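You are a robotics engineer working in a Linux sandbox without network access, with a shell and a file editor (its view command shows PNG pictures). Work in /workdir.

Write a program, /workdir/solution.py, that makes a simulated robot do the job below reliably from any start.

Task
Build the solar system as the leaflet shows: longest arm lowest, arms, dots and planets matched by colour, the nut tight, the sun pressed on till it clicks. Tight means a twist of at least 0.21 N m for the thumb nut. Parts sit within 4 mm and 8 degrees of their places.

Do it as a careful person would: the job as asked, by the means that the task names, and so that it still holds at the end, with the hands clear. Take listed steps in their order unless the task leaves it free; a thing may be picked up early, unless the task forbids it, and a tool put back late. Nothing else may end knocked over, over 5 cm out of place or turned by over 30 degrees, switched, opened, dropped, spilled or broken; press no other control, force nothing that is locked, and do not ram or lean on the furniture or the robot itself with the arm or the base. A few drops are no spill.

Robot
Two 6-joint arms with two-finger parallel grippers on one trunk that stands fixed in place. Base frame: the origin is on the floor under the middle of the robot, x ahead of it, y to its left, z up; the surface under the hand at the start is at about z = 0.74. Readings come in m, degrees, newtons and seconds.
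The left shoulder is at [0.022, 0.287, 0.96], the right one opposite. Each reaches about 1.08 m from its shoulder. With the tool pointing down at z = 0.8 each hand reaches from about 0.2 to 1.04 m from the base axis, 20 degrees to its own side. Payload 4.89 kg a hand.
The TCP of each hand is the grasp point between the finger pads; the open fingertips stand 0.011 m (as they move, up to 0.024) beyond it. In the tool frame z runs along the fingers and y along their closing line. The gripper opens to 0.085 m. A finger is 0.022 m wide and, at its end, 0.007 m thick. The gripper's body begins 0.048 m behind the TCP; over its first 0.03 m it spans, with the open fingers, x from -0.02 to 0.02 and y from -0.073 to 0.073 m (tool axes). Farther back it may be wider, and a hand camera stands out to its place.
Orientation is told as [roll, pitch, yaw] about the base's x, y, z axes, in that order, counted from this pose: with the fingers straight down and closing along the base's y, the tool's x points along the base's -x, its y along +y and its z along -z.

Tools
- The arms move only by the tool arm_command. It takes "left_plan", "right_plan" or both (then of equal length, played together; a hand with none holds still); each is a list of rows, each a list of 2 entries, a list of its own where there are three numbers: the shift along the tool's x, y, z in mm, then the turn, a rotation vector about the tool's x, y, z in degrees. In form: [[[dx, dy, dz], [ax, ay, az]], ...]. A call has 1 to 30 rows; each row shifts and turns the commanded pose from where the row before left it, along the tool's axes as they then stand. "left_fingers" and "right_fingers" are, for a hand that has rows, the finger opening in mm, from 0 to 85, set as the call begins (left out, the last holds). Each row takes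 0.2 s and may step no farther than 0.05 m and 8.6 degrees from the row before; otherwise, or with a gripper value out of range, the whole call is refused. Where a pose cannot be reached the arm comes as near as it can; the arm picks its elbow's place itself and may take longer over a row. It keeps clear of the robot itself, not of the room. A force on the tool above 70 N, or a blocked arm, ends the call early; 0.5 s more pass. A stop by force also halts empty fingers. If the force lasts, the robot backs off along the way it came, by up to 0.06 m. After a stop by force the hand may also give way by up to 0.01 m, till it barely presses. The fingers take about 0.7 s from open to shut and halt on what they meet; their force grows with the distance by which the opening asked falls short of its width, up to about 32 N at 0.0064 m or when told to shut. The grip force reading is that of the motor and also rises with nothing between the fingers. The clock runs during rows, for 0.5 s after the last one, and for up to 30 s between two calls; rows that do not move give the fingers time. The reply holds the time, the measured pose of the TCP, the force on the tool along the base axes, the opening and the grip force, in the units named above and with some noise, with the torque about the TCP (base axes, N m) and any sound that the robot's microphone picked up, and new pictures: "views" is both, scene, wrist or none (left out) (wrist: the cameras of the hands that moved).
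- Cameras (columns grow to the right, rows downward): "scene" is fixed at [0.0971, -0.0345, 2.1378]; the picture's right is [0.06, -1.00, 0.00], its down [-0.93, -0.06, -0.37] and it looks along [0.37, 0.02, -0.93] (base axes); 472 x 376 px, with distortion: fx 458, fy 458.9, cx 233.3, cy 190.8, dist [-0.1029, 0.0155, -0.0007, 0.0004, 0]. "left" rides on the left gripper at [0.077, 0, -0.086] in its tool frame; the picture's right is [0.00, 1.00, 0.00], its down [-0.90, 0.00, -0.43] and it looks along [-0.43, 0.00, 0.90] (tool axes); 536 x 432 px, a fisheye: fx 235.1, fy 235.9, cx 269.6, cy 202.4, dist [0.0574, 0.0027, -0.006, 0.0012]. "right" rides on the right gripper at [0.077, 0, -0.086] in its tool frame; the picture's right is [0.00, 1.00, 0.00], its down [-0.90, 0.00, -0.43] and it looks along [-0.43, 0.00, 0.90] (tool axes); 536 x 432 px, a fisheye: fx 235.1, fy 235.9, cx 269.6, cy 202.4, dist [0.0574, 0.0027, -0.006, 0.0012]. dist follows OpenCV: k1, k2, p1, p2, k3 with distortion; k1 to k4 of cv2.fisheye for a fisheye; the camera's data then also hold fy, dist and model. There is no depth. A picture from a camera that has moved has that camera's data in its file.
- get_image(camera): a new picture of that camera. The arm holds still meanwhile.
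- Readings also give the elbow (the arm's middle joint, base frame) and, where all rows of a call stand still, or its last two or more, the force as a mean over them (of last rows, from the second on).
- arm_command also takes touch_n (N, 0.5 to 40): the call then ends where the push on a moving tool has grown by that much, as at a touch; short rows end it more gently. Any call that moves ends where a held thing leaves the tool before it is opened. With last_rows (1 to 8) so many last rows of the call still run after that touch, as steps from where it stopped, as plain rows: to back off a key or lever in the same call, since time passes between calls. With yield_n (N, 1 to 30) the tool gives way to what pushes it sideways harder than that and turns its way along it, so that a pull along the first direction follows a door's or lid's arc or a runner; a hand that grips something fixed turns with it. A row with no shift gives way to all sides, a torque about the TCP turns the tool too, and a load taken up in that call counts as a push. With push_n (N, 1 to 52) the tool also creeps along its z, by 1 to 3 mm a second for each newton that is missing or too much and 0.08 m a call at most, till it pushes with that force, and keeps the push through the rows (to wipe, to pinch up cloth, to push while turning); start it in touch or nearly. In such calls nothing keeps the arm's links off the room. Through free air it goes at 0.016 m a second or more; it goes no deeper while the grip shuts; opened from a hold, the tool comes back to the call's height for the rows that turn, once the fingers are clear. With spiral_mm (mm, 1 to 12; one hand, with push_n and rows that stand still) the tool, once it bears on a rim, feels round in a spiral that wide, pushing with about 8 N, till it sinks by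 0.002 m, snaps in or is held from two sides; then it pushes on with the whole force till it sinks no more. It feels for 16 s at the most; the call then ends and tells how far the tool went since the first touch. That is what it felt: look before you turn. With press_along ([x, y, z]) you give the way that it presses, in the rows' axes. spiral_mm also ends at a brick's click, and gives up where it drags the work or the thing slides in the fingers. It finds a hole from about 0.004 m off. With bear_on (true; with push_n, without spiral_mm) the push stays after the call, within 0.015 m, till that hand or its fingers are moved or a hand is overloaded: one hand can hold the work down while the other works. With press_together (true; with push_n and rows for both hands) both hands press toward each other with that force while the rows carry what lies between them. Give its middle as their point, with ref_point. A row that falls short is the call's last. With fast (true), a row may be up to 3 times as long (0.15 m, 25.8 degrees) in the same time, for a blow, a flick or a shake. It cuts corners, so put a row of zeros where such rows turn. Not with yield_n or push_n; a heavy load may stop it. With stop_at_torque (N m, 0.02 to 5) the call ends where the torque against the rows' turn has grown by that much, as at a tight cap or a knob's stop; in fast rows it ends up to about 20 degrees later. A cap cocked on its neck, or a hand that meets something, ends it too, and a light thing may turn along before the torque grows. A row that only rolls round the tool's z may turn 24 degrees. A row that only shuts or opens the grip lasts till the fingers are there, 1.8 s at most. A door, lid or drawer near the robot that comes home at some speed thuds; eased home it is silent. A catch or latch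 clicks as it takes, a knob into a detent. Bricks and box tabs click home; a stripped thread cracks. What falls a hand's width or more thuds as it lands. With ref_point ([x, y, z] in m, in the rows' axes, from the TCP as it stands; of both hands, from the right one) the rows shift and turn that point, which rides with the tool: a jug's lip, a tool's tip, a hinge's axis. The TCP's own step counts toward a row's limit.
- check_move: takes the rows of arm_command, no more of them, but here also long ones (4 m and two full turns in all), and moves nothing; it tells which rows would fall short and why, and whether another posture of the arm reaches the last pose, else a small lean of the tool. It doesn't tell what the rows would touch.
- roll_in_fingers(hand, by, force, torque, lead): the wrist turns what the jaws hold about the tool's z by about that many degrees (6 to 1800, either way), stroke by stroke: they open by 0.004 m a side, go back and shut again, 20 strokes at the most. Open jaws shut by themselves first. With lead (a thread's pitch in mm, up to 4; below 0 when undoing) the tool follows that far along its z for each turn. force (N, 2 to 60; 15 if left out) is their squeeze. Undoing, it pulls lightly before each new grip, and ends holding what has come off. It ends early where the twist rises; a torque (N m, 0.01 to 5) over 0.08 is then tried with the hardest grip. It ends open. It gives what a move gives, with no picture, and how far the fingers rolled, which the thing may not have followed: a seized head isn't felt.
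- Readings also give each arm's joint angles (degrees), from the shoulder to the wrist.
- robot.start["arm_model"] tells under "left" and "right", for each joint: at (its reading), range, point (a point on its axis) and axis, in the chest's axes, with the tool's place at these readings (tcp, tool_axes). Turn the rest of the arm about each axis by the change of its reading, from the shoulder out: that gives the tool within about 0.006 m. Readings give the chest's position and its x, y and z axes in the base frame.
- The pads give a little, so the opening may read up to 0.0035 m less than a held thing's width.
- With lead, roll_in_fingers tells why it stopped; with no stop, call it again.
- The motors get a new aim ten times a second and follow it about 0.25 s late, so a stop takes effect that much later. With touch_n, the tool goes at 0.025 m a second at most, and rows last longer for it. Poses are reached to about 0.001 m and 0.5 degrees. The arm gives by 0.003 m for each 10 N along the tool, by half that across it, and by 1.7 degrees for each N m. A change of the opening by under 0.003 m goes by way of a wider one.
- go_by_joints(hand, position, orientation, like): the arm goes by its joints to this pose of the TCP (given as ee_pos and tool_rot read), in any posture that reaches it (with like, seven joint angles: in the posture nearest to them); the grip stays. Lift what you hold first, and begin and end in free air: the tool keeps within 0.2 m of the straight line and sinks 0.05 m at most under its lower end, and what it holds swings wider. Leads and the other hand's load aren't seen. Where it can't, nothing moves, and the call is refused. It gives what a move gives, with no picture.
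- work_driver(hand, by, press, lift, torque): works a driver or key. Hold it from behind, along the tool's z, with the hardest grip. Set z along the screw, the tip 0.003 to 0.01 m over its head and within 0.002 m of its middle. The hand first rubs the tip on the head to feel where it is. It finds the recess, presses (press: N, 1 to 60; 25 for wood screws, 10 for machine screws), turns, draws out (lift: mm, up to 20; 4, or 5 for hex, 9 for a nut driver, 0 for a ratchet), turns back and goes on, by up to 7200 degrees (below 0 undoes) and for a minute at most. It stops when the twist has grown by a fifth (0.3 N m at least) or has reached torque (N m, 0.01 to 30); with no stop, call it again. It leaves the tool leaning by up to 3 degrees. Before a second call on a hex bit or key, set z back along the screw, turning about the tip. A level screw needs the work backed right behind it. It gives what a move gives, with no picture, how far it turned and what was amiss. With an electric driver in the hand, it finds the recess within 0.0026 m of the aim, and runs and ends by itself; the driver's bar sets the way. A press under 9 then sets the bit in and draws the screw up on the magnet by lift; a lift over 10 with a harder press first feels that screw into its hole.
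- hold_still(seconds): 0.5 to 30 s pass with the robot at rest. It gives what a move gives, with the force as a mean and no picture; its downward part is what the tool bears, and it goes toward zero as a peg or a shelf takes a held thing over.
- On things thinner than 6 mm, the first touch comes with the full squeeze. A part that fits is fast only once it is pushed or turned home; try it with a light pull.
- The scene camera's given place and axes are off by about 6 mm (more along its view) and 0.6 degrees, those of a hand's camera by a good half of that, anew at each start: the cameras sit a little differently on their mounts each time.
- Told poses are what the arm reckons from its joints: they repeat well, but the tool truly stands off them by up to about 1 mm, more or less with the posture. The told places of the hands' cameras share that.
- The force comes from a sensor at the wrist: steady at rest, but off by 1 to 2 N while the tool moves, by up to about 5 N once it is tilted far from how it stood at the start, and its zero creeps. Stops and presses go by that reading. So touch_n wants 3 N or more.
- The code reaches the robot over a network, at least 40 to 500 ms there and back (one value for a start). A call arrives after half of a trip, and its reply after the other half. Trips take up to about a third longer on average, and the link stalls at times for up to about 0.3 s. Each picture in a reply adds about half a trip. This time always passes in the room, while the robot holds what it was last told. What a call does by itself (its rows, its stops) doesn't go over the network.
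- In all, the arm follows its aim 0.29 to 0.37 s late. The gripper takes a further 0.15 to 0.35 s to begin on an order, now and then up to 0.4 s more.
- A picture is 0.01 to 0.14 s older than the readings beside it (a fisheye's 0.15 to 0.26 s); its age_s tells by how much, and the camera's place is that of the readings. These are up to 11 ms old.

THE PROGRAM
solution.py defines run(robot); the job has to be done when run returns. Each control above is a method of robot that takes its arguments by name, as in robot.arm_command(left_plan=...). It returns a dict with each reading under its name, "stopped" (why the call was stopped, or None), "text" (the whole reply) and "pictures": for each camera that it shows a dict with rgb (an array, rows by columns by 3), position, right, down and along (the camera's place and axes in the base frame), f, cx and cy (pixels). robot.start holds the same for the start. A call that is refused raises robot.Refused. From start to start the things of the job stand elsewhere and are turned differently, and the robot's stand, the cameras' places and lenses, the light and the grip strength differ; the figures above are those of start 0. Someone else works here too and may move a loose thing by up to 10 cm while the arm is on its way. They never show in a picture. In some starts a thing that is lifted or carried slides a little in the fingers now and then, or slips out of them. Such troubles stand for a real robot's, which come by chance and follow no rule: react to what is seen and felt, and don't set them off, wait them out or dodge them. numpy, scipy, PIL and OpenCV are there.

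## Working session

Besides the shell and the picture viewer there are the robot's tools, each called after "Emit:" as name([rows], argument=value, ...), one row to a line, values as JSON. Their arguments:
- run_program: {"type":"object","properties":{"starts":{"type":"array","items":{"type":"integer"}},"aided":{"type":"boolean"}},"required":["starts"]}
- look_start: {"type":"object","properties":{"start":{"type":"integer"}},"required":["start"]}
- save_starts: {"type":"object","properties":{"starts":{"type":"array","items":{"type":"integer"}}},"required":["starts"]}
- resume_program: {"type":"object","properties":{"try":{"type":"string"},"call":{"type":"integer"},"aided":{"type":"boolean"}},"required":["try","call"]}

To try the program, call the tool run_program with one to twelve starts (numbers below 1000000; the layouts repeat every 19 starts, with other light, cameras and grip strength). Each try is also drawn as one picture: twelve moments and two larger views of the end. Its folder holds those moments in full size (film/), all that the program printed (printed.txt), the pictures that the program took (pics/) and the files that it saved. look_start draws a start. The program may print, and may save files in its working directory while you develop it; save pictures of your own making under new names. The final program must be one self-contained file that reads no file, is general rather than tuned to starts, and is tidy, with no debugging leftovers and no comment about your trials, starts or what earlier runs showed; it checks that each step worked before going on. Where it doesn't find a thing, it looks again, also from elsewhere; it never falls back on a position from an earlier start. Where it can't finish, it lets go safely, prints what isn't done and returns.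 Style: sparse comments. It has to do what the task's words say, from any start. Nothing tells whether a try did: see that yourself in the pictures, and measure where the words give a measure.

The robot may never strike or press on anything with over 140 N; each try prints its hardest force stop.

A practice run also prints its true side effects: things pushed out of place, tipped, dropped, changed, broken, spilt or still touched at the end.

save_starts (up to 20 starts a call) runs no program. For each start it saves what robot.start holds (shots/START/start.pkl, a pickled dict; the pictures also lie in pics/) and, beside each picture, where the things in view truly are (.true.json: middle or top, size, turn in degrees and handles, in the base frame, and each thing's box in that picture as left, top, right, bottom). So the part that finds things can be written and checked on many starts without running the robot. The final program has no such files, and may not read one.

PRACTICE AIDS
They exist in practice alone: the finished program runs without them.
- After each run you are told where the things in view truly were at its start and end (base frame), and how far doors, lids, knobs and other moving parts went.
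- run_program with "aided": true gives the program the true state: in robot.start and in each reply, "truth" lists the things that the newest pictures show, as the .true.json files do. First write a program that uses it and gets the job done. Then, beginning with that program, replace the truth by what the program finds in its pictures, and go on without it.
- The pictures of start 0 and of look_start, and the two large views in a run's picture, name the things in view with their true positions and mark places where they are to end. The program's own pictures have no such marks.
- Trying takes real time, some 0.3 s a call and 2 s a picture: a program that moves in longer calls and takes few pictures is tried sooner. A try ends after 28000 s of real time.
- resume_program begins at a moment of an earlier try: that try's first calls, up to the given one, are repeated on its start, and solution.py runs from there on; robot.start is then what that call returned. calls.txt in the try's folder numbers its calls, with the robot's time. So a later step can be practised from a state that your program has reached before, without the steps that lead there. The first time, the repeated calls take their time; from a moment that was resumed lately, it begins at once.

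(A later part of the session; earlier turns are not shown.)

```bash
cd /workdir && cat src/b_vision.py
```

```text
# ---------------------------------------------------------------- pictures

CAMERA = frame((0.077, 0, -0.086), turn(Y, -25.5) @ turn(Z, 90))


class Camera:
    """What is learnt about a hand's camera: its place on the tool and its colour cast."""

    def __init__(self):
        self.mount = CAMERA
        self.casts = []


class View:
    """A picture of a hand camera, with the table's colour scaled to (1, 1, 1)."""

    def __init__(self, camera, picture, position, width):
        self.camera, self.width = camera, width
        self.focus, self.centre = np.array([picture['f'], picture['fy']]), np.array([picture['cx'], picture['cy']])
        self.distortion = np.r_[np.asarray(picture['dist'])[::-1], 1]
        axes = Rotation.from_matrix(np.c_[picture['right'], picture['down'], picture['along']]).as_matrix()
        self.tool = frame(position, axes @ CAMERA[:3, :3].T)
        self.rgb = np.ascontiguousarray(picture['rgb'], np.uint8)
        self.clear = self._clear_pixels()
        self.held, self.load = None, NOTHING
        self.gain = (1 / self._table_colour()).astype(np.float32)

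    @property
    def eye(self):
        return carry(self.tool, self.camera.mount[:3, 3])

    def project(self, points):
        pose = self.tool @ self.camera.mount
        local = (points - pose[:3, 3]) @ pose[:3, :3]
        off_axis = np.hypot(local[..., 0], local[..., 1]) + 1e-12
        theta = np.minimum(np.arctan2(off_axis, local[..., 2]), 1.6)
        scale = theta * np.polyval(self.distortion, theta ** 2) / off_axis
        return local[..., :2] * scale[..., None] * self.focus + self.centre

    def lookup(self, image, pixels):
        columns = np.clip(pixels[..., 0] + 0.5, 0, image.shape[1] - 1).astype(np.int32)
        rows = np.clip(pixels[..., 1] + 0.5, 0, image.shape[0] - 1).astype(np.int32)
        return np.take(image.reshape(-1, *image.shape[2:]), rows * image.shape[1] + columns, axis=0)

    def shows(self, points):
        return self.lookup(self.clear, self.project(points)) > 0

    def _clear_pixels(self):
        """Pixels inside the lens's circle that the gripper does not cover."""
        clear = np.zeros(self.rgb.shape[:2], np.uint8)
        cv2.circle(clear, tuple(self.centre.astype(int)), int(self.focus[0] * 1.1), 1, -1)
        for low, high in list(zip(*gripper_boxes(round(self.width / MM))))[:11]:
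            corners = self.project(carry(self.tool, grid(*np.linspace(low, high, 3).T)))
            cv2.fillConvexPoly(clear, cv2.convexHull(np.round(corners).astype(np.int32)), 0)
        return cv2.erode(clear, np.ones((5, 5), np.uint8), borderValue=0)

    def _table_colour(self):
        spots = grid(span(0.5, 0.86, 0.012), span(-0.54, 0.54, 0.012), [TABLE])
        steep = self.eye[2] - TABLE > 0.6 * np.linalg.norm(spots[:, :2] - self.eye[:2], axis=1)
        colours = self.lookup(self.rgb, self.project(spots[self.shows(spots) & steep])) + 1.0
        casts = self.camera.casts
        if len(casts) < 4 and len(colours) > 500:
            casts.append(np.median(colours / colours.mean(1, keepdims=True), axis=0))
        cast = np.mean(casts, axis=0) if casts else np.ones(3)
        colours /= cast
        plain = colours[np.ptp(colours, axis=1) < 0.12 * colours.max(1)]
        return cast * (np.clip(np.median(plain), 60, 200) if len(plain) > 40 else 120)


@functools.lru_cache(maxsize=48)
def colours_of(view):
    """Red, green and blue as shares of the table's, and whether the pixel is overexposed."""
    glare = ramp(view.rgb[..., :2].min(2).astype(np.float32), 228, 248)
    return cv2.GaussianBlur(np.dstack([view.rgb * view.gain, glare]), (0, 0), 0.6)


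def likeness(colours, name, strict=False):
    """How well colours match a named colour, from 0 to 1. If strict, they also have to differ from the table's."""
    rgb, glare = np.ascontiguousarray(colours[..., :3], np.float32), colours[..., 3]
    if name == 'any':
        return np.ones_like(glare)
    hue, saturation, value = np.moveaxis(cv2.cvtColor(rgb.reshape(1, -1, 3), cv2.COLOR_RGB2HSV).reshape(rgb.shape), -1, 0)
    if name in HUES:
        middle, tolerance, least = HUES['blue' if strict and name == 'earth' else name]
        off = np.abs((hue - middle + 180) % 360 - 180)
        match = ramp(off, tolerance + 6, tolerance - 2) * ramp(saturation, least * 0.6, least) * ramp(value, 0.1, 0.2)
    else:
        match = ramp(saturation, 0.36, 0.26) * (ramp(value, 0.3, 0.7) if name == 'white' else ramp(value, 0.1, 0.35))
        # The table's grey is bluer than that of the parts.
        warm = ramp((rgb[..., 0] - rgb[..., 2]) / (value + 0.01), -0.03, 0.13)
        if not strict:
            match *= 0.7 + 0.3 * warm
        elif name == 'white':
            match *= ramp(value, 1.0, 1.5)
        else:
            match *= (0.7 * warm + 0.3 * ramp(value, 0.8, 1.3)) * ramp(value, 1.9, 1.5)
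    return np.maximum(match, 0.8 * glare) if name in ('white', 'cream', 'wood', 'jupiter', 'yellow') else match


# ---------------------------------------------------------------- fitting outlines

def contours(thing, pose, eye):
    """The closed outline of each body as seen from the eye."""
    found = []
    for body in thing.bodies:
        points = carry(pose, body)
        local = (points - eye) @ swing(Z, unit(points - eye).mean(0))
        flat = (local[:, :2] / np.maximum(local[:, 2:], 0.01)).astype(np.float32)
        found.append(points[cv2.convexHull(flat, clockwise=True, returnPoints=False)[:, 0]])
    if thing.radius:
        towards = eye - pose[:3, 3]
        depth = thing.radius * min(0.9, thing.radius / np.linalg.norm(towards))
        rim = circle(math.sqrt(thing.radius ** 2 - depth ** 2), depth, count=64)
        found.append(carry(frame(pose[:3, 3], swing(Z, towards)), rim))
    return found


def hidden(points, eye, blockers):
    """Which points lie behind one of the spheres."""
    rays, offsets = points - eye, blockers[:, :3] - eye
    lengths, ranges = np.linalg.norm(rays, axis=1), np.linalg.norm(offsets, axis=1)
    rays = rays / lengths[:, None]
    middle = unit(rays.mean(0))
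    cone = np.arccos(np.clip((rays @ middle).min(), -1, 1)) + blockers[:, 3] / ranges * 1.2
    near = (offsets @ middle > ranges * np.cos(np.minimum(cone, 3))) & (ranges < lengths.max())
    along = rays @ offsets[near].T
    return ((ranges[near] ** 2 - along ** 2 < blockers[near, 3] ** 2) & (along < lengths[:, None] - 4 * MM)).any(1)


def edge_points(thing, pose, view, blockers):
    """Points on the visible edges of a thing, and their outward normals in the picture."""
    eye = view.eye
    outlines = contours(thing, pose, eye)
    rims = [carry(pose, rim) for rim in thing.rims]
    rims = [rim for rim in rims if unit(eye - rim[0]) @ pose[:3, 2] > 0.2]
    cover = np.zeros_like(view.clear)
    points, normals, outer = [], [], []
    for index, loop in enumerate(outlines + rims):
        loop = np.vstack([loop, loop[:1]])
        length = np.r_[0, np.cumsum(np.linalg.norm(np.diff(view.project(loop), axis=0), axis=1))]
        count = int(np.clip(length[-1] / 2.5, 8, 120))
        at = (np.arange(count) + 0.5) * length[-1] / count + np.array([[0], [-0.6], [0.6]])
        spots = np.stack([np.interp(at % length[-1], length, column) for column in loop.T], -1)
        pixels = view.project(spots)
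        points.append(spots[0])
        normals.append(unit(pixels[2] - pixels[1]) @ [[0, 1], [-1, 0]])
        outer.append(np.full(count, index < len(outlines)))
        if index < len(outlines) and np.linalg.norm(pixels[0] - view.centre, axis=1).min() < 1.2 * view.focus[0]:
            cv2.fillPoly(cover, [np.round(pixels[0] * 8).astype(np.int32)], 1, shift=3)
    if not points:
        return np.zeros((0, 3)), np.zeros((0, 2))
    points, normals, outer = np.vstack(points), np.vstack(normals), np.concatenate(outer)
    pixels = view.project(points)
    keep = (view.lookup(view.clear, pixels) > 0) & ~(outer & (view.lookup(cover, pixels + 2 * normals) > 0))
    if thing.radius and thing.axis_known:
        keep &= (points - pose[:3, 3]) @ pose[:3, 2] > -thing.foot
    if thing is not view.held:
        blockers = np.vstack([blockers, view.load])
    if keep.any() and len(blockers):
        keep[keep] = ~hidden(points[keep], eye, blockers)
    return points[keep], normals[keep]


def pixel_motion(view, points, pose, freedom):
    """Where the points lie in the picture, and how they move for each row of freedom."""
    arms = points - pose[:3, 3]
    moves = freedom[:, None, :3] * MM + np.cross(np.radians(freedom[:, None, 3:]), arms)
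    pixels = view.project(points)
    return pixels, (view.project(points + 0.01 * moves) - pixels) * 100


def contrast(a, b):
    channels = np.float32([1, 1, 1, 0])
    return np.abs(a - b) @ channels / ((a + b) @ channels + 0.6)


def find_edges(view, pixels, normals, colour, reach):
    """For each point, how far along its normal the best edge lies (pixels) and how good it is."""
    steps = np.arange(-reach - 2.5, reach + 2.6, 0.5)
    along = normals[:, ::-1] * [1, -1]
    lines = pixels[:, None] + normals[:, None] * steps[:, None]
    profile = sum(cv2.remap(colours_of(view), (lines + side * along[:, None]).astype(np.float32), None,
                            cv2.INTER_LINEAR) for side in (-1, 0, 1)) / 3
    change = profile[:, 6:-2, :3] - profile[:, 2:-6, :3]
    # Shadows change only the brightness, so that counts less than the hue.
    slope = np.linalg.norm(change - 0.85 * change.mean(2, keepdims=True), axis=2)
    before, here, after = slope[:, :-2], slope[:, 1:-1], slope[:, 2:]
    strength = contrast(profile[:, 7:-3], profile[:, 3:-7]) ** 2
    quality = strength / (strength + 6e-4) * likeness(profile[:, :-10], colour) * ((here >= before) & (here > after))
    rows, best = np.arange(len(pixels)), (quality * np.exp(-0.5 * (steps[5:-5] / reach) ** 2)).argmax(1)
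    before, here, after = before[rows, best], here[rows, best], after[rows, best]
    fraction = np.clip(0.5 * (after - before) / (2 * here - before - after + 1e-9), -0.5, 0.5)
    return steps[5:-5][best] + 0.5 * fraction, quality[rows, best]


def search(thing, pose, views, freedom, blockers):
    """The pose, within about twice the freedom, whose outline best follows colour changes."""
    seen = []
    for view in views:
        points, normals = edge_points(thing, pose, view, blockers)
        if len(points) >= 6:
            every = slice(None, None, max(1, len(points) * len(views) // 160))
            image = colours_of(view)
            seen.append((view, image, normals[every], *pixel_motion(view, points[every], pose, freedom)))
    random = np.random.default_rng(0)
    best = np.zeros((1, len(freedom)))
    for spread, count in ((1.0, 900), (0.35, 400), (0.12, 200)):
        tries = np.vstack([best, best[random.integers(len(best), size=count)]
                           + spread * random.standard_normal((count, len(freedom)))])
        score = np.zeros(len(tries))
        for view, image, normals, pixels, motion in seen:
            moved = pixels + np.tensordot(tries, motion, 1)
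            inside, outside = view.lookup(image, moved - 2 * normals), view.lookup(image, moved + 2 * normals)
            strength = contrast(inside, outside)
            score += (strength / (strength + 0.08) * likeness(inside, thing.colour)).sum(1)
        best = tries[np.argsort(-score * np.exp(-0.01 * (tries ** 2).sum(1)))[:8]]
    return nudged(pose, best[0] @ freedom)


def fit(thing, pose, views, freedom, blockers=NOTHING, rough=False):
    """Fits a thing's edges to the pictures. Returns the pose and the share of the edges that are found there.

    Each row of freedom is a likely change of the pose, as for nudged.
    """
    if rough:
        pose = search(thing, pose, views, freedom, blockers)
    total, share = np.zeros(len(freedom) + 1), 0.0
    for reach in (4, 2.5, 1.5):
        slopes, offsets, qualities = [], [], []
        for view in views:
            points, normals = edge_points(thing, pose, view, blockers)
            if len(points) >= 6:
                pixels, motion = pixel_motion(view, points, pose, freedom)
                offset, quality = find_edges(view, pixels, normals, thing.colour, reach)
                # The last column lets blur make the whole outline look a little fatter or thinner.
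                slopes.append(np.c_[(motion * normals).sum(2).T, np.full(len(points), 0.15)])
                offsets.append(offset)
                qualities.append(quality)
        if not slopes:
            return pose, 0.0
        slopes, offsets, qualities = np.vstack(slopes), np.concatenate(offsets), np.concatenate(qualities)
        total[-1], misses = 0, offsets
        for scale in np.geomspace(reach, 0.2 * reach, 6):
            weighted = slopes.T * qualities ** 2 / (1 + (misses / scale) ** 2) ** 2 * 4
            step = np.linalg.solve(weighted @ slopes + np.eye(len(total)), weighted @ offsets - total)
            misses = offsets - slopes @ step
        total += step
        pose = nudged(pose, step[:-1] @ freedom)
        share = np.mean(ramp(qualities, 0.15, 0.4) * ramp(np.abs(misses), 1.3, 0.7))
    return pose, share


def loose(shift, rise, lean=0.0, spin=0.0):
    """Freedom to move sideways and up (mm), and to lean and to spin (degrees)."""
    rows = np.diag([shift, shift, rise, lean, lean, spin]).astype(float)
    return rows[rows.any(1)]
```

```bash
cd /workdir && cat src/c_finding.py
```

```text
# ---------------------------------------------------------------- finding things

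CELL, CORNER, CELLS = 2.5 * MM, np.array([0.31, -0.64]), (336, 512)


def best_views(views, point, count):
    showing = [view for view in views if view.shows(point)]
    return sorted(showing, key=lambda view: np.linalg.norm(view.eye - point))[:count]


def mosaic(views, images, height):
    """The views' images laid on a level plane as seen from above; nearer cameras count more."""
    xs, ys = ((np.arange(0, count, 4) + 1.5) * CELL + low for count, low in zip(CELLS, CORNER))
    coarse = np.stack(np.meshgrid(xs, ys, [height], indexing='ij'), -1)[:, :, 0]
    total, weights = 0.0, 1e-3
    for view, image in zip(views, images):
        pixels = cv2.resize(view.project(coarse).astype(np.float32), CELLS[::-1])
        weight = cv2.resize(((coarse - view.eye) ** 2).sum(2).astype(np.float32) ** -3, CELLS[::-1])
        weight = (weight * cv2.remap(view.clear, pixels, None, cv2.INTER_NEAREST)).T
        total, weights = total + weight * cv2.remap(image, pixels, None, cv2.INTER_LINEAR).T, weights + weight
    return np.ascontiguousarray((total / weights).T)


def peaks(scores, count):
    """The cells with the highest scores, no two of them close together."""
    rows, columns = np.nonzero(scores >= cv2.dilate(scores, np.ones((9, 9), np.uint8)))
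    order = np.argsort(-scores[rows, columns])[:count]
    return list(zip(rows[order], columns[order]))


def stencil(footprint):
    """A filter for the mean over a footprint less the mean over a band round it."""
    half = int((np.abs(footprint[:, :2]).max(1) + footprint[:, 3]).max() / CELL) + 5
    masks = np.zeros((3, 2 * half + 1, 2 * half + 1), np.uint8)
    for mask, extra in zip(masks, (-0.5, 0.3, 2.3)):
        for x, y, _, radius in footprint / CELL:
            cv2.circle(mask, (int((y + half) * 8), int((x + half) * 8)), int((radius + extra) * 8), 1, -1, shift=3)
    band = masks[2] > masks[1]
    return (masks[0] / masks[0].sum() - band / band.sum()).astype(np.float32)


def roundness(image, radius):
    """How well the edges of a mosaic follow a circle round each cell."""
    dx, dy = np.gradient(image[..., :3], axis=(0, 1))
    power = (dx * dx + dy * dy).sum(2) + 0.004
    x, y = np.mgrid[-14:15, -14:15] * CELL
    band, phase = np.exp(-((np.hypot(x, y) - radius) / CELL) ** 2), 2 * np.arctan2(y, x)
    return (cv2.filter2D((dx * dx - dy * dy).sum(2) / power, -1, band * np.cos(phase) / band.sum())
            + cv2.filter2D(2 * (dx * dy).sum(2) / power, -1, band * np.sin(phase) / band.sum()))


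def resting_turns(thing, fallen):
    """The ways in which a thing may lie."""
    tipped = {'arm': (90, -90), 'nut': (85, 180)}.get(thing.kind, ()) if fallen else ()
    return [turn(X, degrees) for degrees in (0, *tipped)]


def guesses(thing, views, fallen):
    """Rough poses where the pictures show the thing's colour in the shape of its footprint, with their scores."""
    images = [likeness(colours_of(view), thing.colour, strict=True) for view in views]
    found = []
    for rest in resting_turns(thing, fallen):
        height = -thing.lowest(frame((0, 0, 0), rest)) + (15 * MM if thing.kind == 'ring' else 0)
        bulk = thing.beads(frame(height * Z, rest))
        bottoms = bulk[:, 2] - bulk[:, 3]
        footprint = bulk[bottoms < bottoms.min() + (7 if rest[2, 2] > 0.5 else 20) * MM]
        level = TABLE + footprint[:, 2].mean() + 3 * MM
        size = (np.linalg.norm(footprint[:, :2], axis=1) + footprint[:, 3]).max()
        image, bonus = mosaic(views, images, level), 0
        if thing.kind in ROUND and abs(rest[2, 2]) > 0.5:
            inside = ramp(cv2.filter2D(image, -1, np.maximum(stencil(footprint), 0)), 0, 0.5)
            image, bonus = 0.6 * image, 0.5 * inside * roundness(mosaic(views, map(colours_of, views), level), size)
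            sectors = [[0]]
        else:
            middles = {'leaflet': (0,), 'board': (0, 90), 'stand': (0, 90)}.get(thing.kind, (0, 90, 180, 270))
            sectors = [middle + span(-45, 45, math.degrees(7 * MM / size)) for middle in middles]
        for yaws in sectors:
            scores = [cv2.filter2D(image, -1, stencil(carry_beads(spun(yaw), footprint))) + bonus for yaw in yaws]
            for cell in peaks(np.max(scores, axis=0), 6 if size > 0.08 else 20):
                score, yaw = max(zip((plane[cell] for plane in scores), yaws))
                found.append((frame(np.r_[CORNER + np.array(cell) * CELL, TABLE + height], turn(Z, yaw) @ rest), score))
    return sorted(found, key=lambda guess: -guess[1])


def settled(thing, pose):
    """The pose in which a thing comes to rest on the table."""
    if thing.kind != 'ball' and pose[2, 2] > 0.99:
        pose = aligned(pose, Z)
    return shifted(pose, (TABLE - thing.lowest(pose)) * Z)


def locate(thing, pose, views, others, shift):
    """Fits a thing that lies within a few times this shift (mm) of a pose."""
    if thing.kind in ROUND:
        freedom = loose(shift, shift * 2, shift * 3 if thing.bodies or thing.rims else 0)
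    elif pose[2, 2] < 0.99:
        freedom = loose(shift, shift, shift * 2, shift)
    else:
        pose, freedom = settled(thing, pose), loose(shift, 0.1, 0, shift * (2 if thing.kind == 'stand' else 0.7))
    starts = [pose]
    if thing.name == 'saturn':
        starts += [frame(pose[:3, 3], turn(heading(yaw), lean)) for yaw in range(0, 360, 60) for lean in (40, 80)]
    fits = [fit(thing, start, views, freedom, others, rough=True) for start in starts]
    return max(fits, key=lambda found: found[1] + 0.03 * (found is fits[0]))


def likeliest(thing, tries, views, others, count=12):
    """Of the first guesses that leave room for the other things (spheres), the one that fits best, and its merit."""
    best = None, 0.0
    for pose, score in tries:
        if not count or best[1] > 0.6 + 0.3 * score:
            break
        lifted = (shifted(pose, lift * MM * Z) for lift in ((0, 10, 20) if thing.kind in ROUND else (0,)))
        pose = next((p for p in lifted if gap(thing.beads(p), others) > -7 * MM), None)
        if pose is None:
            continue
        count -= 1
        near = best_views(views, thing.beads(pose)[:, :3].mean(0), 8 if thing.kind == 'leaflet' else 5)
        pose, share = locate(thing, pose, near, others, 3)
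        merit = 0.7 * share + 0.3 * score
        if merit > best[1] and thing.lowest(pose) > TABLE - 4 * MM and gap(thing.beads(pose), others) > -6 * MM:
            best = pose, merit
    return best


def find_hole(ball, centre, view):
    """The direction from a ball's centre to its hole, or None if the hole does not face the camera."""
    brightness = colours_of(view)[..., :3].max(2)
    radius = (4.6 if ball.name == 'sun' else 3.3) * MM
    facing = swing(Z, view.eye - centre)
    rings = np.stack([circle(r, ball.foot, count=16) for r in (radius / 3, radius - 0.8 * MM, radius + 0.9 * MM)])

    def rings_at(spots):
        z = np.c_[spots, np.sqrt(1 - (spots ** 2).sum(1))]
        x = unit(np.cross(Y, z))
        points = centre + rings.reshape(-1, 3) @ np.stack([x, np.cross(z, x), z], 1) @ facing.T
        pixels = view.project(points).astype(np.float32)
        values = cv2.remap(brightness, pixels, None, cv2.INTER_LINEAR) * view.lookup(view.clear, pixels).min(1)[:, None]
        return z @ facing.T, *values.reshape(-1, 3, 16).transpose(1, 0, 2)

    step = 0.5 * MM / ball.foot
    spots = grid(span(-0.85, 0.85, step), span(-0.85, 0.85, step), [0])[:, :2]
    spots = spots[np.linalg.norm(spots, axis=1) < 0.85]
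    _, middle, inner, outer = rings_at(spots)
    rim = np.percentile(outer, 25, axis=1)
    darkness = (rim - np.maximum(middle.mean(1), inner.mean(1))) / (rim + 0.08)
    fine = grid(span(-step, step, step / 5), span(-step, step, step / 5), [0])[:, :2]
    directions, _, inner, outer = rings_at(spots[darkness.argmax()] + fine)
    find_hole.darkness = darkness.max()  #DBG
    return directions[np.argmax(outer.mean(1) - inner.mean(1))] if darkness.max() > 0.15 else None


def find_dots(base, views):
    """The pose of the base, up to eighths of a turn, from its circle of dots, and how well it fits."""
    image = mosaic(views, [np.minimum(colours_of(view)[..., :3].max(2), 1.1) for view in views], TABLE + BASE_TOP)
    x, y = np.mgrid[-33:34, -33:34] * CELL
    radius, phase = np.hypot(x, y), 8 * np.arctan2(y, x)
    band = np.abs(radius - DOT_CIRCLE) < 8 * MM
    real, imaginary, mean, square = (cv2.filter2D(image ** power, -1, band * wave / band.sum()) for power, wave in
                                     ((1, np.cos(phase)), (1, np.sin(phase)), (1, 1), (2, 1)))
    found = []
    for cell in peaks((real ** 2 + imaginary ** 2) / (square - mean ** 2 + 0.02), 8):
        yaw = bearing((real[cell], imaginary[cell])) / 8
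        pose = frame(np.r_[CORNER + np.array(cell) * CELL, TABLE], turn(Z, yaw))
        found.append(fit(base, pose, best_views(views, pose[:3, 3], 4), loose(3, 3, 0, 3)))
    return max(found, key=lambda result: result[1])


def dot_places(pose):
    return carry(pose, circle(DOT_CIRCLE, BASE_TOP, count=8))


def turned_to_colours(pose, views):
    """The pose of the base, turned by eighths until each dot has its colour."""
    spots = dot_places(pose)[:, None] + circle(7 * MM, 0, count=8)
    colours = np.concatenate([np.where(view.shows(spots)[..., None], view.lookup(colours_of(view), view.project(spots)),
                                       np.nan) for view in best_views(views, pose[:3, 3], 6)], axis=1)
    colours = np.nanmedian(np.concatenate([colours, np.full((8, 1, 4), 0.5)], axis=1), axis=1)
    match = sum(np.roll(likeness(colours, name), -DOTS[name] // 45) for name in ARMS if name in HUES)
    turned_to_colours.match = np.sort(match)[::-1][:2]  #DBG
    return pose @ spun(45 * match.argmax())


def calibrate(camera, base, views):
    """Finds where a camera sits on its tool from pictures of the base. Returns the base's pose and the misfit."""
    sightings = []
    for view in views:
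        pose, share = find_dots(base, [view])
        if share > 0.4:
            eighths = round((bearing(base.pose[:, 0]) - bearing(pose[:, 0])) / 45)
            pose = pose @ spun(45 * eighths)
            pose, share = fit(base, pose, [view], loose(3, 5, 3, 3), base.beads(pose)[base.bulk[:, 2] > BASE_TOP])
            shown = view.shows(dot_places(pose))
            if share > 0.7 and shown.sum() > 4:
                sightings.append((view, shown, view.project(dot_places(pose))[shown]))
    if len(sightings) < 5:
        return base.pose, math.inf

    def misses(change):
        camera.mount = nudged(CAMERA, change[:6])
        places = dot_places(nudged(base.pose, change[6:] @ loose(1, 0, 0, 1)))
        return np.concatenate([(view.project(places[shown]) - pixels).ravel() for view, shown, pixels in sightings]
                              + [change[:3] * 0.02, change[3:6] * 0.2])

    change = least_squares(misses, np.zeros(9), loss='soft_l1', f_scale=0.3).x
    return nudged(base.pose, change[6:] @ loose(1, 0, 0, 1)), misses(change).std()
```

```bash
cd /workdir && cat src/d_robot.py src/e_scene.py
```

```text
# ---------------------------------------------------------------- the robot

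SIDES = {'left': 1, 'right': -1}
ROOMY, APPROACH = 12 * MM, 55 * MM
# Between trunk, walls and table.
WRIST_SPACE = np.array([(0.2, -0.74, TABLE + 0.06), (1.06, 0.72, 1.6)])


def shoulder(side):
    return np.array([0.06, 0.42 * SIDES[side], 0.96])


def wrist_axes(side, position, z):
    """For a tool's place and direction: the axes of the first and of the second wrist joint."""
    reach = position - 0.242 * z - shoulder(side)
    offset = math.degrees(math.asin(0.134 / max(0.14, math.hypot(reach[0], reach[1]))))
    first = heading(bearing(reach) + SIDES[side] * offset + 90)
    return first, unit(cross(z, first))


def spin_of(side, pose):
    """The angle of the last joint."""
    x, z = pose[:3, 0], pose[:3, 2]
    second = wrist_axes(side, pose[:3, 3], z)[1]
    return math.degrees(math.atan2(cross(x, second) @ z, -second @ x))


def tool_pose(side, position, z, spin):
    x = turn(z, spin) @ -wrist_axes(side, position, z)[1]
    return frame(position, np.c_[x, cross(z, x), z])


def links(side, pose, strict=True):
    """Spheres that fill the arm from the shoulder to the gripper, or None where it can't take the pose."""
    z = pose[:3, 2]
    first, second = wrist_axes(side, pose[:3, 3], z)
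    root, wrist, inward = shoulder(side), pose[:3, 3] - 0.242 * z, -SIDES[side] * first
    knuckle = wrist - 0.1 * second
    line = knuckle - 0.134 * inward - root
    length = math.sqrt(line @ line)
    if strict and not (0.24 < length < 0.8 and abs(z @ first) < 0.94 and z[2] < 0.1 and abs(spin_of(side, pose)) < 162):
        return None
    along = min(0.425, (0.425 ** 2 - 0.392 ** 2 + length ** 2) / (2 * length))
    elbow = root + (along * line + math.sqrt(0.425 ** 2 - along ** 2) * cross(line, first)) / length
    joints = np.array([root + 0.138 * inward, elbow + 0.138 * inward, elbow, elbow + 1.11 * (root + line - elbow),
                       knuckle - 0.145 * inward, knuckle - 0.02 * second, wrist - 0.02 * z, wrist + 0.06 * z])
    along = np.r_[span(0, 1, 0.125), 1.5, span(2, 3, 0.1), span(4, 7, 0.25)]
    radii = np.interp(along, (1, 2, 2.2, 2.8, 2.9, 3, 6, 7), (65, 60, 46, 46, 62, 48, 48, 44)) * MM
    return np.stack([np.interp(along, range(8), column) for column in joints.T] + [radii], 1)


def gripper_bottom(pose, width):
    low, high = gripper_boxes(round(width / MM))
    return pose[2, 3] + np.minimum(low * pose[2, :3], high * pose[2, :3]).sum(1).min()


@functools.lru_cache(maxsize=None)
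def gripper_beads(width_mm):
    found = []
    for low, high in zip(*gripper_boxes(width_mm)):
        cell = (high - low) / np.ceil((high - low) / 0.028)
        found.append(beads(grid(*map(np.arange, low + cell / 2, high, cell)), np.linalg.norm(cell) / 2))
    return np.vstack(found)


def finger_beads(width):
    tip = fingertip(width)
    sides = np.outer((-1, 1), width / 2 + np.array([3.5, 9.5]) * MM).ravel()
    return beads(grid(span(-8 * MM, 8 * MM, 4 * MM), sides, span(tip - 0.05, tip - 3 * MM, 4 * MM)), 4.5 * MM)


def gripper_gap(pose, width, obstacles, rise=0.0):
    """Least distance (up to ROOMY) from the gripper to the obstacles while it rises from a pose.

    The pads are placed exactly and have to work close to things, so their distance counts threefold.
    """
    low, high = gripper_boxes(round(width / MM))
    down = -pose[2, :3] + 1e-9
    centres, radii = (obstacles[:, :3] - pose[:3, 3]) @ pose[:3, :3], obstacles[:, 3]
    near = ((obstacles[:, :2] - pose[:2, 3] + 0.07 * pose[:2, 2]) ** 2).sum(1) < (0.125 + radii) ** 2
    near &= obstacles[:, 2] + radii + ROOMY > gripper_bottom(pose, width)
    centres, radii = centres[near], radii[near]
    middle = ((low + high) / 2 - centres[:, None]) / down
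    half = ((high - low) / 2 + radii[:, None, None] + ROOMY) / np.abs(down)
    enter, leave = np.maximum((middle - half).max(2), 0), np.minimum((middle + half).min(2), rise)
    bead, box = np.nonzero(enter <= leave)
    if not len(bead):
        return ROOMY
    points = centres[bead] + np.linspace(enter[bead, box], leave[bead, box], 12 if rise else 1)[..., None] * down
    outside = np.maximum(np.maximum(low[box] - points, points - high[box]), 0)
    return min(ROOMY, ((np.sqrt((outside ** 2).sum(2)) - radii[bead]) * np.where((box == 0) | (box == 5), 3, 1)).min())


def sweep(side, start, end):
    """Poses at short steps from start to end, with the last joint turning evenly."""
    spins = spin_of(side, start), spin_of(side, end)
    distance, lean = apart(start, end)[0], angle(start[:3, 2], end[:3, 2])
    count = 1 + int(max(distance / 0.015, lean / 4, abs(spins[1] - spins[0]) / 5))
    hinge = cross(start[:3, 2], end[:3, 2])
    return [tool_pose(side, start[:3, 3] * (1 - t) + end[:3, 3] * t, turn(hinge, lean * t) @ start[:3, 2],
                      spins[0] * (1 - t) + spins[1] * t) for t in np.arange(1, count + 1) / count]


def paced(poses):
    """A path cut into the longest rows allowed, with a gentle start and a gentle end."""
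    efforts = [max(distance / 0.046, turned / 7.9, 1e-6) for distance, turned in map(apart, poses, poses[1:])]
    reached = np.r_[0, np.cumsum(efforts)]
    total = reached[-1]
    marks = np.r_[span(0.5, total - 0.5, 1.0) if total > 1 else [], total - 0.08, total]
    rows = []
    for mark in np.interp(marks[marks > 0], reached, range(len(poses))):
        index = min(int(mark), len(poses) - 2)
        a, b = poses[index:index + 2]
        rows.append(nudged(a, np.r_[(b - a)[:3, 3] / MM, rotvec(b[:3, :3] @ a[:3, :3].T)] * (mark - index)))
    return rows


class Hand:
    """One arm: where it is, what it holds (and how, in the tool frame), and its moves."""

    def __init__(self, robot, side):
        self.robot, self.side = robot, side
        self.camera = Camera()
        self.home = frame((0.42, 0.5 * SIDES[side], 1.08), pointing(0))
        self.held = self.hold = None
        self.inspected, self.failures, self.heard = False, 0, ''
        self.way_out, self.bad_poses = Z, []
        self.read(robot.start)

    def read(self, reply):
        self.reply = reply
        turned = Rotation.from_euler('xyz', reply[self.side + '_tool_rot'], degrees=True).as_matrix()
        self.pose = frame(reply[self.side + '_ee_pos'], turned @ pointing(0))
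        self.width = min(reply[self.side + '_width'], 0.085)
        self.force = np.array(reply.get(self.side + '_mean force', reply[self.side + '_wrist_force']))
        self.stopped = reply.get('stopped') or ''
        self.heard += str(reply.get('heard') or '')

    def play(self, poses, width=None, **options):
        """Sends the poses as rows, until a call is stopped."""
        poses = [self.pose] + poses
        for first in range(0, len(poses) - 1, 30):
            part = poses[first:first + 31]
            steps = [inverse(a) @ b for a, b in zip(part, part[1:])]
            order = {self.side + '_plan': [[(s[:3, 3] / MM).round(4).tolist(), rotvec(s[:3, :3]).round(4).tolist()]
                                           for s in steps]}
            if width is not None:
                order[self.side + '_fingers'] = float(np.clip(width / MM, 0, 85))
            self.read(self.robot.arm_command(**order, **options))
            if self.held and ('left the tool' in self.stopped or self.width < 3 * MM):
                lost, self.held = self.held, None
                lost.pose, lost.tumbled = None, True
                raise Trouble('%s slipped out of the fingers' % lost.name)
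            if self.stopped:
                return

    def move(self, pose, width=None):
        self.follow(sweep(self.side, self.pose, pose), width)

    def follow(self, path, width=None):
        self.play(paced([self.pose] + path) + path[-1:], width)
        if self.stopped or apart(self.pose, path[-1])[0] > 0.015:
            raise Trouble('the %s hand did not get there: %s' % (self.side, self.stopped or 'out of reach'))

    def rise(self, distance):
        self.move(shifted(self.pose, distance * Z))

    def lower(self, pose, force, step=5 * MM, **options):
        """Goes in to a pose against the way out, or until something is touched. Returns the way left."""
        lengths = span(max((self.pose - pose)[:3, 3] @ self.way_out, 1e-4), 0, step)[1:]
        self.play([shifted(pose, length * self.way_out) for length in lengths], touch_n=force, **options)
        return (self.pose - pose)[:3, 3] @ self.way_out

    def slide(self, height, force, step, sideways):
        """Goes down a post or pin to this height, giving way to it sideways. Returns the way left."""
        while True:
            left = self.pose[2, 3] - height
            self.lower(shifted(self.pose, -min(left, 25 * step) * Z), force, step, yield_n=sideways)
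            print('  slide', (self.pose[2, 3] - height) / MM, self.pose[:2, 3] / MM, self.reply[self.side + '_tool_rot'], self.force, self.stopped)  #DBG
            if self.stopped or left < 25 * step or self.pose[2, 3] - height > left - step:
                return self.pose[2, 3] - height

    def grip(self, width):
        self.play([self.pose] * 2, width)

    def take(self, thing):
        self.held, self.hold = thing, inverse(self.pose) @ thing.pose
        self.inspected, self.failures = False, 0

    def release(self, opening):
        self.held.pose = self.pose @ self.hold
        self.held = None
        self.grip(opening)

    def roll(self, degrees, torque, lead):
        self.read(self.robot.roll_in_fingers(hand=self.side, by=degrees, torque=torque, lead=lead))

    def withdraw(self):
        way, self.way_out = self.way_out, Z
        self.move(shifted(self.pose, APPROACH * way))

    def back_off(self, height):
        """After a failed step: rises out of whatever the hand is in, with what it still holds."""
        self.inspected, self.failures = False, self.failures + 1
        if self.width > 3 * MM:
            self.bad_poses.append(self.pose)
        if self.pose[2, 3] < height:
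            if not self.held:
                self.grip(min(self.width + 5 * MM, 0.085))
            self.withdraw()
            self.move(self.raised(self.pose, height))

    def look(self):
        self.play([self.pose], views='wrist')
        view = View(self.camera, self.reply['pictures'][self.side], self.pose[:3, 3], self.width)
        view.held, view.load = self.held, carry_beads(view.tool, self.load())
        return view

    def load(self):
        return self.held.beads(self.hold) if self.held else NOTHING

    def beads(self):
        """Spheres round the whole arm and its load."""
        gripper = np.vstack([gripper_beads(round(self.width / MM)), self.load()])
        return np.vstack([links(self.side, self.pose, strict=False), carry_beads(self.pose, gripper)])

    def room(self, pose, width, obstacles, rise=0.0, load=NOTHING):
        """Least distance (up to ROOMY) from arm, gripper and load to anything, while the hand rises from a pose."""
        arm = links(self.side, pose)
        if arm is None or gripper_bottom(pose, width) < TABLE or links(self.side, shifted(pose, rise * Z)) is None:
            return -1.0
        wrist = arm[-13:, :3]
        least = min((wrist - WRIST_SPACE[0]).min(), (WRIST_SPACE[1] - wrist).min(),
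                    gripper_gap(pose, width, obstacles, rise))
        if least > 0:
            least = min(least, gap(arm, obstacles, rise, 2 * ROOMY) / 2,
                        gripper_gap(pose, width, arm[10:19]) * 2 - ROOMY)
        if least > 0 and len(load):
            least = min(least, gap(carry_beads(pose, load), np.vstack([obstacles, arm[:-6]]), rise))
        return least

    def raised(self, pose, height):
        """The pose lifted to a height, or as near to it as the arm reaches."""
        poses = (shifted(pose, rise * Z) for rise in span(max(0.0, height - pose[2, 3]), 0.0, 0.02))
        return next((p for p in poses if links(self.side, p) is not None), pose)

    def travel(self, goal, obstacles, width=None):
        """Goes to a pose by the lowest way that is clear."""
        if max(apart(self.pose, goal)[0] / MM, apart(self.pose, goal)[1]) < 1 and abs((width or self.width) - self.width) < MM:
            return
        load = self.load()
        opening = max(self.width, width or 0)
        start = self.pose

        def room(pose):
            return self.room(pose, opening, obstacles, load=load)

        def ways():
            distance, turned = apart(start, goal)
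            if distance < 0.15 and turned < 30:
                yield [start, goal]
            spin = (spin_of(self.side, start) + spin_of(self.side, goal)) / 2
            middle = (start + goal)[:2, 3] / 2
            for via in (None, middle, middle - (0.12, 0), (middle + self.home[:2, 3]) / 2, self.home[:2, 3]):
                for height in (0.99, 1.06, 1.14):
                    detour = [] if via is None else [tool_pose(self.side, np.r_[via, height], -Z, spin)]
                    yield [start, self.raised(start, height), *detour, self.raised(goal, height), goal]

        best, widest = None, 0.0
        for corners in ways():
            path = [pose for a, b in zip(corners, corners[1:]) for pose in sweep(self.side, a, b)]
            least = ROOMY
            for pose in path:
                # Close to the ends of the way, the hand has to make do with the room that is there.
                slack = max(0.03 - d - 0.003 * t for d, t in (apart(pose, start), apart(pose, goal)))
                if slack < 0.01:
                    least = min(least, room(pose) + max(0.0, slack))
                if least <= widest:
                    break
            else:
                best, widest = path, least
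            if widest > 0.8 * ROOMY:
                break
        if best is None:
            raise Trouble('no clear way for the %s hand' % self.side)
        self.follow(best, width)
# ---------------------------------------------------------------- the scene

def looking_at(point, rotation, distance):
    """The tool pose, with these axes, whose camera looks straight at a point."""
    return frame(point - rotation @ carry(CAMERA, distance * Z), rotation)


class Scene:
    """What is known about the things on the table, and the looks that keep it true."""

    def __init__(self, robot):
        self.hands = [Hand(robot, side) for side in SIDES]
        self.refused = robot.Refused
        self.things = make_things()
        self.base = self.things['base']
        self.area = None
        self.survey_yaws = itertools.cycle((-30, 40, -80, 0))

    def other(self, hand):
        return self.hands[1 - self.hands.index(hand)]

    def beads(self, *without):
        without += tuple(hand.held for hand in self.hands)
        return np.vstack([NOTHING] + [thing.beads() for thing in self.things.values()
                                      if thing.pose is not None and thing not in without])

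    def obstacles(self, hand, *without):
        return np.vstack([self.beads(*without), self.other(hand).beads()])

    def go(self, hand, pose, width=None):
        hand.travel(pose, self.obstacles(hand), width)

    def park(self, hand):
        if apart(hand.pose, hand.home)[0] > 0.02:
            self.go(hand, hand.home)

    def viewpoint(self, hand, point, spin, distance):
        """A pose from which the camera looks down on a point, leaning towards the shoulder no more than it must."""
        obstacles = self.obstacles(hand)
        for lean in range(0, 61, 10):
            z = pointing(bearing(shoulder(hand.side) - point), lean)[:, 2]
            pose = frame(point)
            for _ in range(3):
                pose = looking_at(point, tool_pose(hand.side, pose[:3, 3], z, spin)[:3, :3], distance)
            if hand.room(pose, 0.085, obstacles, 0.02) >= ROOMY:
                break
        return pose

    def look_from(self, hand, poses):
        """Pictures from those of the poses that the hand can take."""
        views = []
        for pose in poses:
            if hand.room(pose, 0.085, self.obstacles(hand), load=hand.load()) >= ROOMY:
                self.go(hand, pose, None if hand.held else 0.085)
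                views.append(hand.look())
        return views

    def survey(self, yaw=0):
        views = []
        for hand in self.hands:
            self.park(self.other(hand))
            sign = SIDES[hand.side]
            stops = ((0.5, 0.42), (0.66, 0.4), (0.82, 0.38), (0.82, 0.1), (0.66, 0.16), (0.5, 0.13))
            views += self.look_from(hand, [frame((x, y * sign, 1.03), pointing(yaw * sign)) for x, y in stops])
        return views

    def place_base(self, pose):
        for thing in self.things.values():
            if thing.mounted:
                thing.pose = pose @ inverse(self.base.pose) @ thing.pose
        self.base.pose = pose

    def find_base(self, views):
        pose, share = find_dots(self.base, views)
        if share < 0.4:
            raise Trouble('the base is not in sight')
        pose[2, 3] = TABLE
        self.place_base(turned_to_colours(pose, views))

    def learn_camera(self, hand, views):
        """Pictures of the base from all round, from which the camera's true place is worked out."""
        self.park(self.other(hand))
        own = [view for view in views if view.camera is hand.camera]
        for attempt in range(4):
            centre = self.base.position + BASE_TOP * Z
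            angles = ((-150, 0.38), (-100, 0.3), (-50, 0.3), (0, 0.4), (50, 0.3), (100, 0.38), (150, 0.3))
            new = self.look_from(hand, [self.viewpoint(hand, centre, spin * (1 - 0.1 * attempt), distance)
                                        for spin, distance in angles])
            self.find_base(new[-2:])
            for batch in (own + new, new):
                pose, misfit = calibrate(hand.camera, self.base, batch)
                print(hand.side, len(batch), 'misfit %.2f' % misfit, (hand.camera.mount - CAMERA)[:3, 3] / MM)  #DBG
                if misfit < 0.45:
                    self.base.pose = pose
                    return new
                hand.camera.mount = CAMERA
        raise Trouble('the pictures of the %s camera do not agree' % hand.side)

    def other_guesses(self, thing):
        """Colours say little against the wood, so there every place is tried."""
        found = []
        for name, x, y, top in (('stand', 14, 28, 15), ('board', 98, 42, 10)):
            support = self.things[name]
            if thing.kind in ROUND and support.pose is not None:
                spots = grid(span(-x, x, 14), span(-y, y, 14), [top]) * MM + thing.foot * Z
                found += [(frame(spot), 0.2) for spot in carry(support.pose, spots)]
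        return found

    def find(self, views, thorough=True):
        """Looks in the pictures for all things whose place is not known. The surest are settled first."""
        for last, leasts in [(False, (0.75, 0.65, 0.55))] + [(True, (0.55, 0.48, 0.42))] * thorough:
            missing = [thing for thing in self.things.values() if thing.pose is None]
            tries = {thing: guesses(thing, views, fallen=last or len(missing) < 6) for thing in missing}
            for least, thing in itertools.product(leasts, missing):
                if thing.pose is None:
                    extra = self.other_guesses(thing) if last else []
                    pose, merit = likeliest(thing, extra + tries[thing], views, self.beads(), 12 + len(extra))
                    if merit > (least if thing.kind in ROUND else max(0.42, least - 0.12)):
                        thing.pose, thing.axis_known = pose, thing.kind != 'ball'
                        thing.merit = merit  #DBG

    def first_look(self):
        """Finds everything, and learns the cameras' places and where parts may be put down."""
        views = []
        for yaw in (0, -60, 60):
            views += self.survey(yaw)
            if find_dots(self.base, views)[1] >= 0.4:
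                break
        self.find_base(views)
        leaflet = self.things['leaflet']
        leaflet.pose = likeliest(leaflet, guesses(leaflet, views, False), views, self.beads())[0]
        for hand in reversed(self.hands):
            views += self.learn_camera(hand, views)
        self.find(views)
        if any(thing.pose is None for thing in self.things.values()):
            self.find(views + self.survey(-60))
        spots = self.beads(leaflet)[:, :2]
        self.area = spots.min(0), spots.max(0)

    def look_again(self):
        """A new look at the whole table, each time from other places."""
        views = self.survey(next(self.survey_yaws))
        self.find_base(views)
        for thing in self.lying():
            if not self.confirm(thing, best_views(views, thing.beads()[:, :3].mean(0), 5)):
                thing.pose = None
        self.find(views)

    def lying(self):
        held = [hand.held for hand in self.hands]
        return [thing for thing in self.things.values() if thing.pose is not None and not thing.mounted
                and thing not in held and thing.kind not in ('base', 'leaflet')]

    def confirm(self, thing, views):
        """Whether a thing still lies where it did, or nearly; its pose is brought up to date."""
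        others = self.beads(thing)
        for shift in (1, 4):
            pose, share = locate(thing, thing.pose, views, others, shift)
            thing.share = share  #DBG
            if share > 0.5 and thing.lowest(pose) > TABLE - 4 * MM:
                thing.pose = pose
                return True
        return False

    def follow_base(self, views):
        """Brings the pose of the base up to date. Returns how far it has moved."""
        before = self.base.pose
        for attempt in range(2):
            others = np.vstack([self.beads(self.base), self.base.beads()[self.base.bulk[:, 2] > BASE_TOP]])
            start = shifted(self.base.pose, (TABLE - self.base.position[2]) * Z)
            pose, share = fit(self.base, start, views, loose(3, 0.5, 0, 2), others)
            self.base.share = share  #DBG
            if share > 0.5:
                self.place_base(pose)
                distance, turned = apart(before, pose)
                return distance + turned * MM
            self.find_base(views[-1:])
        raise Trouble('the base is not clearly seen')

    def follow_neighbours(self, views, point, *without):
        """Brings up to date the things near a point that the pictures show well."""
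        gone = {}
        for thing in self.lying():
            spots, others = thing.beads()[:, :3], self.beads(thing)
            if thing not in without and np.linalg.norm(spots[:, :2] - point[:2], axis=1).min() < 0.2:
                spots = spots[::1 + len(spots) // 20]
                showing = [view for view in views if np.mean(
                    view.shows(spots) & ~hidden(spots, view.eye, np.vstack([others, view.load]))) > 0.7]
                before = thing.pose
                if showing and not self.confirm(thing, showing):
                    gone[thing] = before
                elif len(showing) < 2 and np.abs(thing.beads() - thing.beads(before)).max() < 4 * MM:
                    thing.pose = before
        for thing in gone:
            thing.pose = None
        if gone:
            self.find(views, thorough=False)
            print('gone', [(t.name, round(t.share, 2), t.pose is not None and round(apart(t.pose, p)[0], 3)) for t, p in gone.items()])  #DBG
        for thing, pose in gone.items():
            if thing.pose is None or apart(thing.pose, pose)[0] > 0.15:
                thing.pose = pose
```

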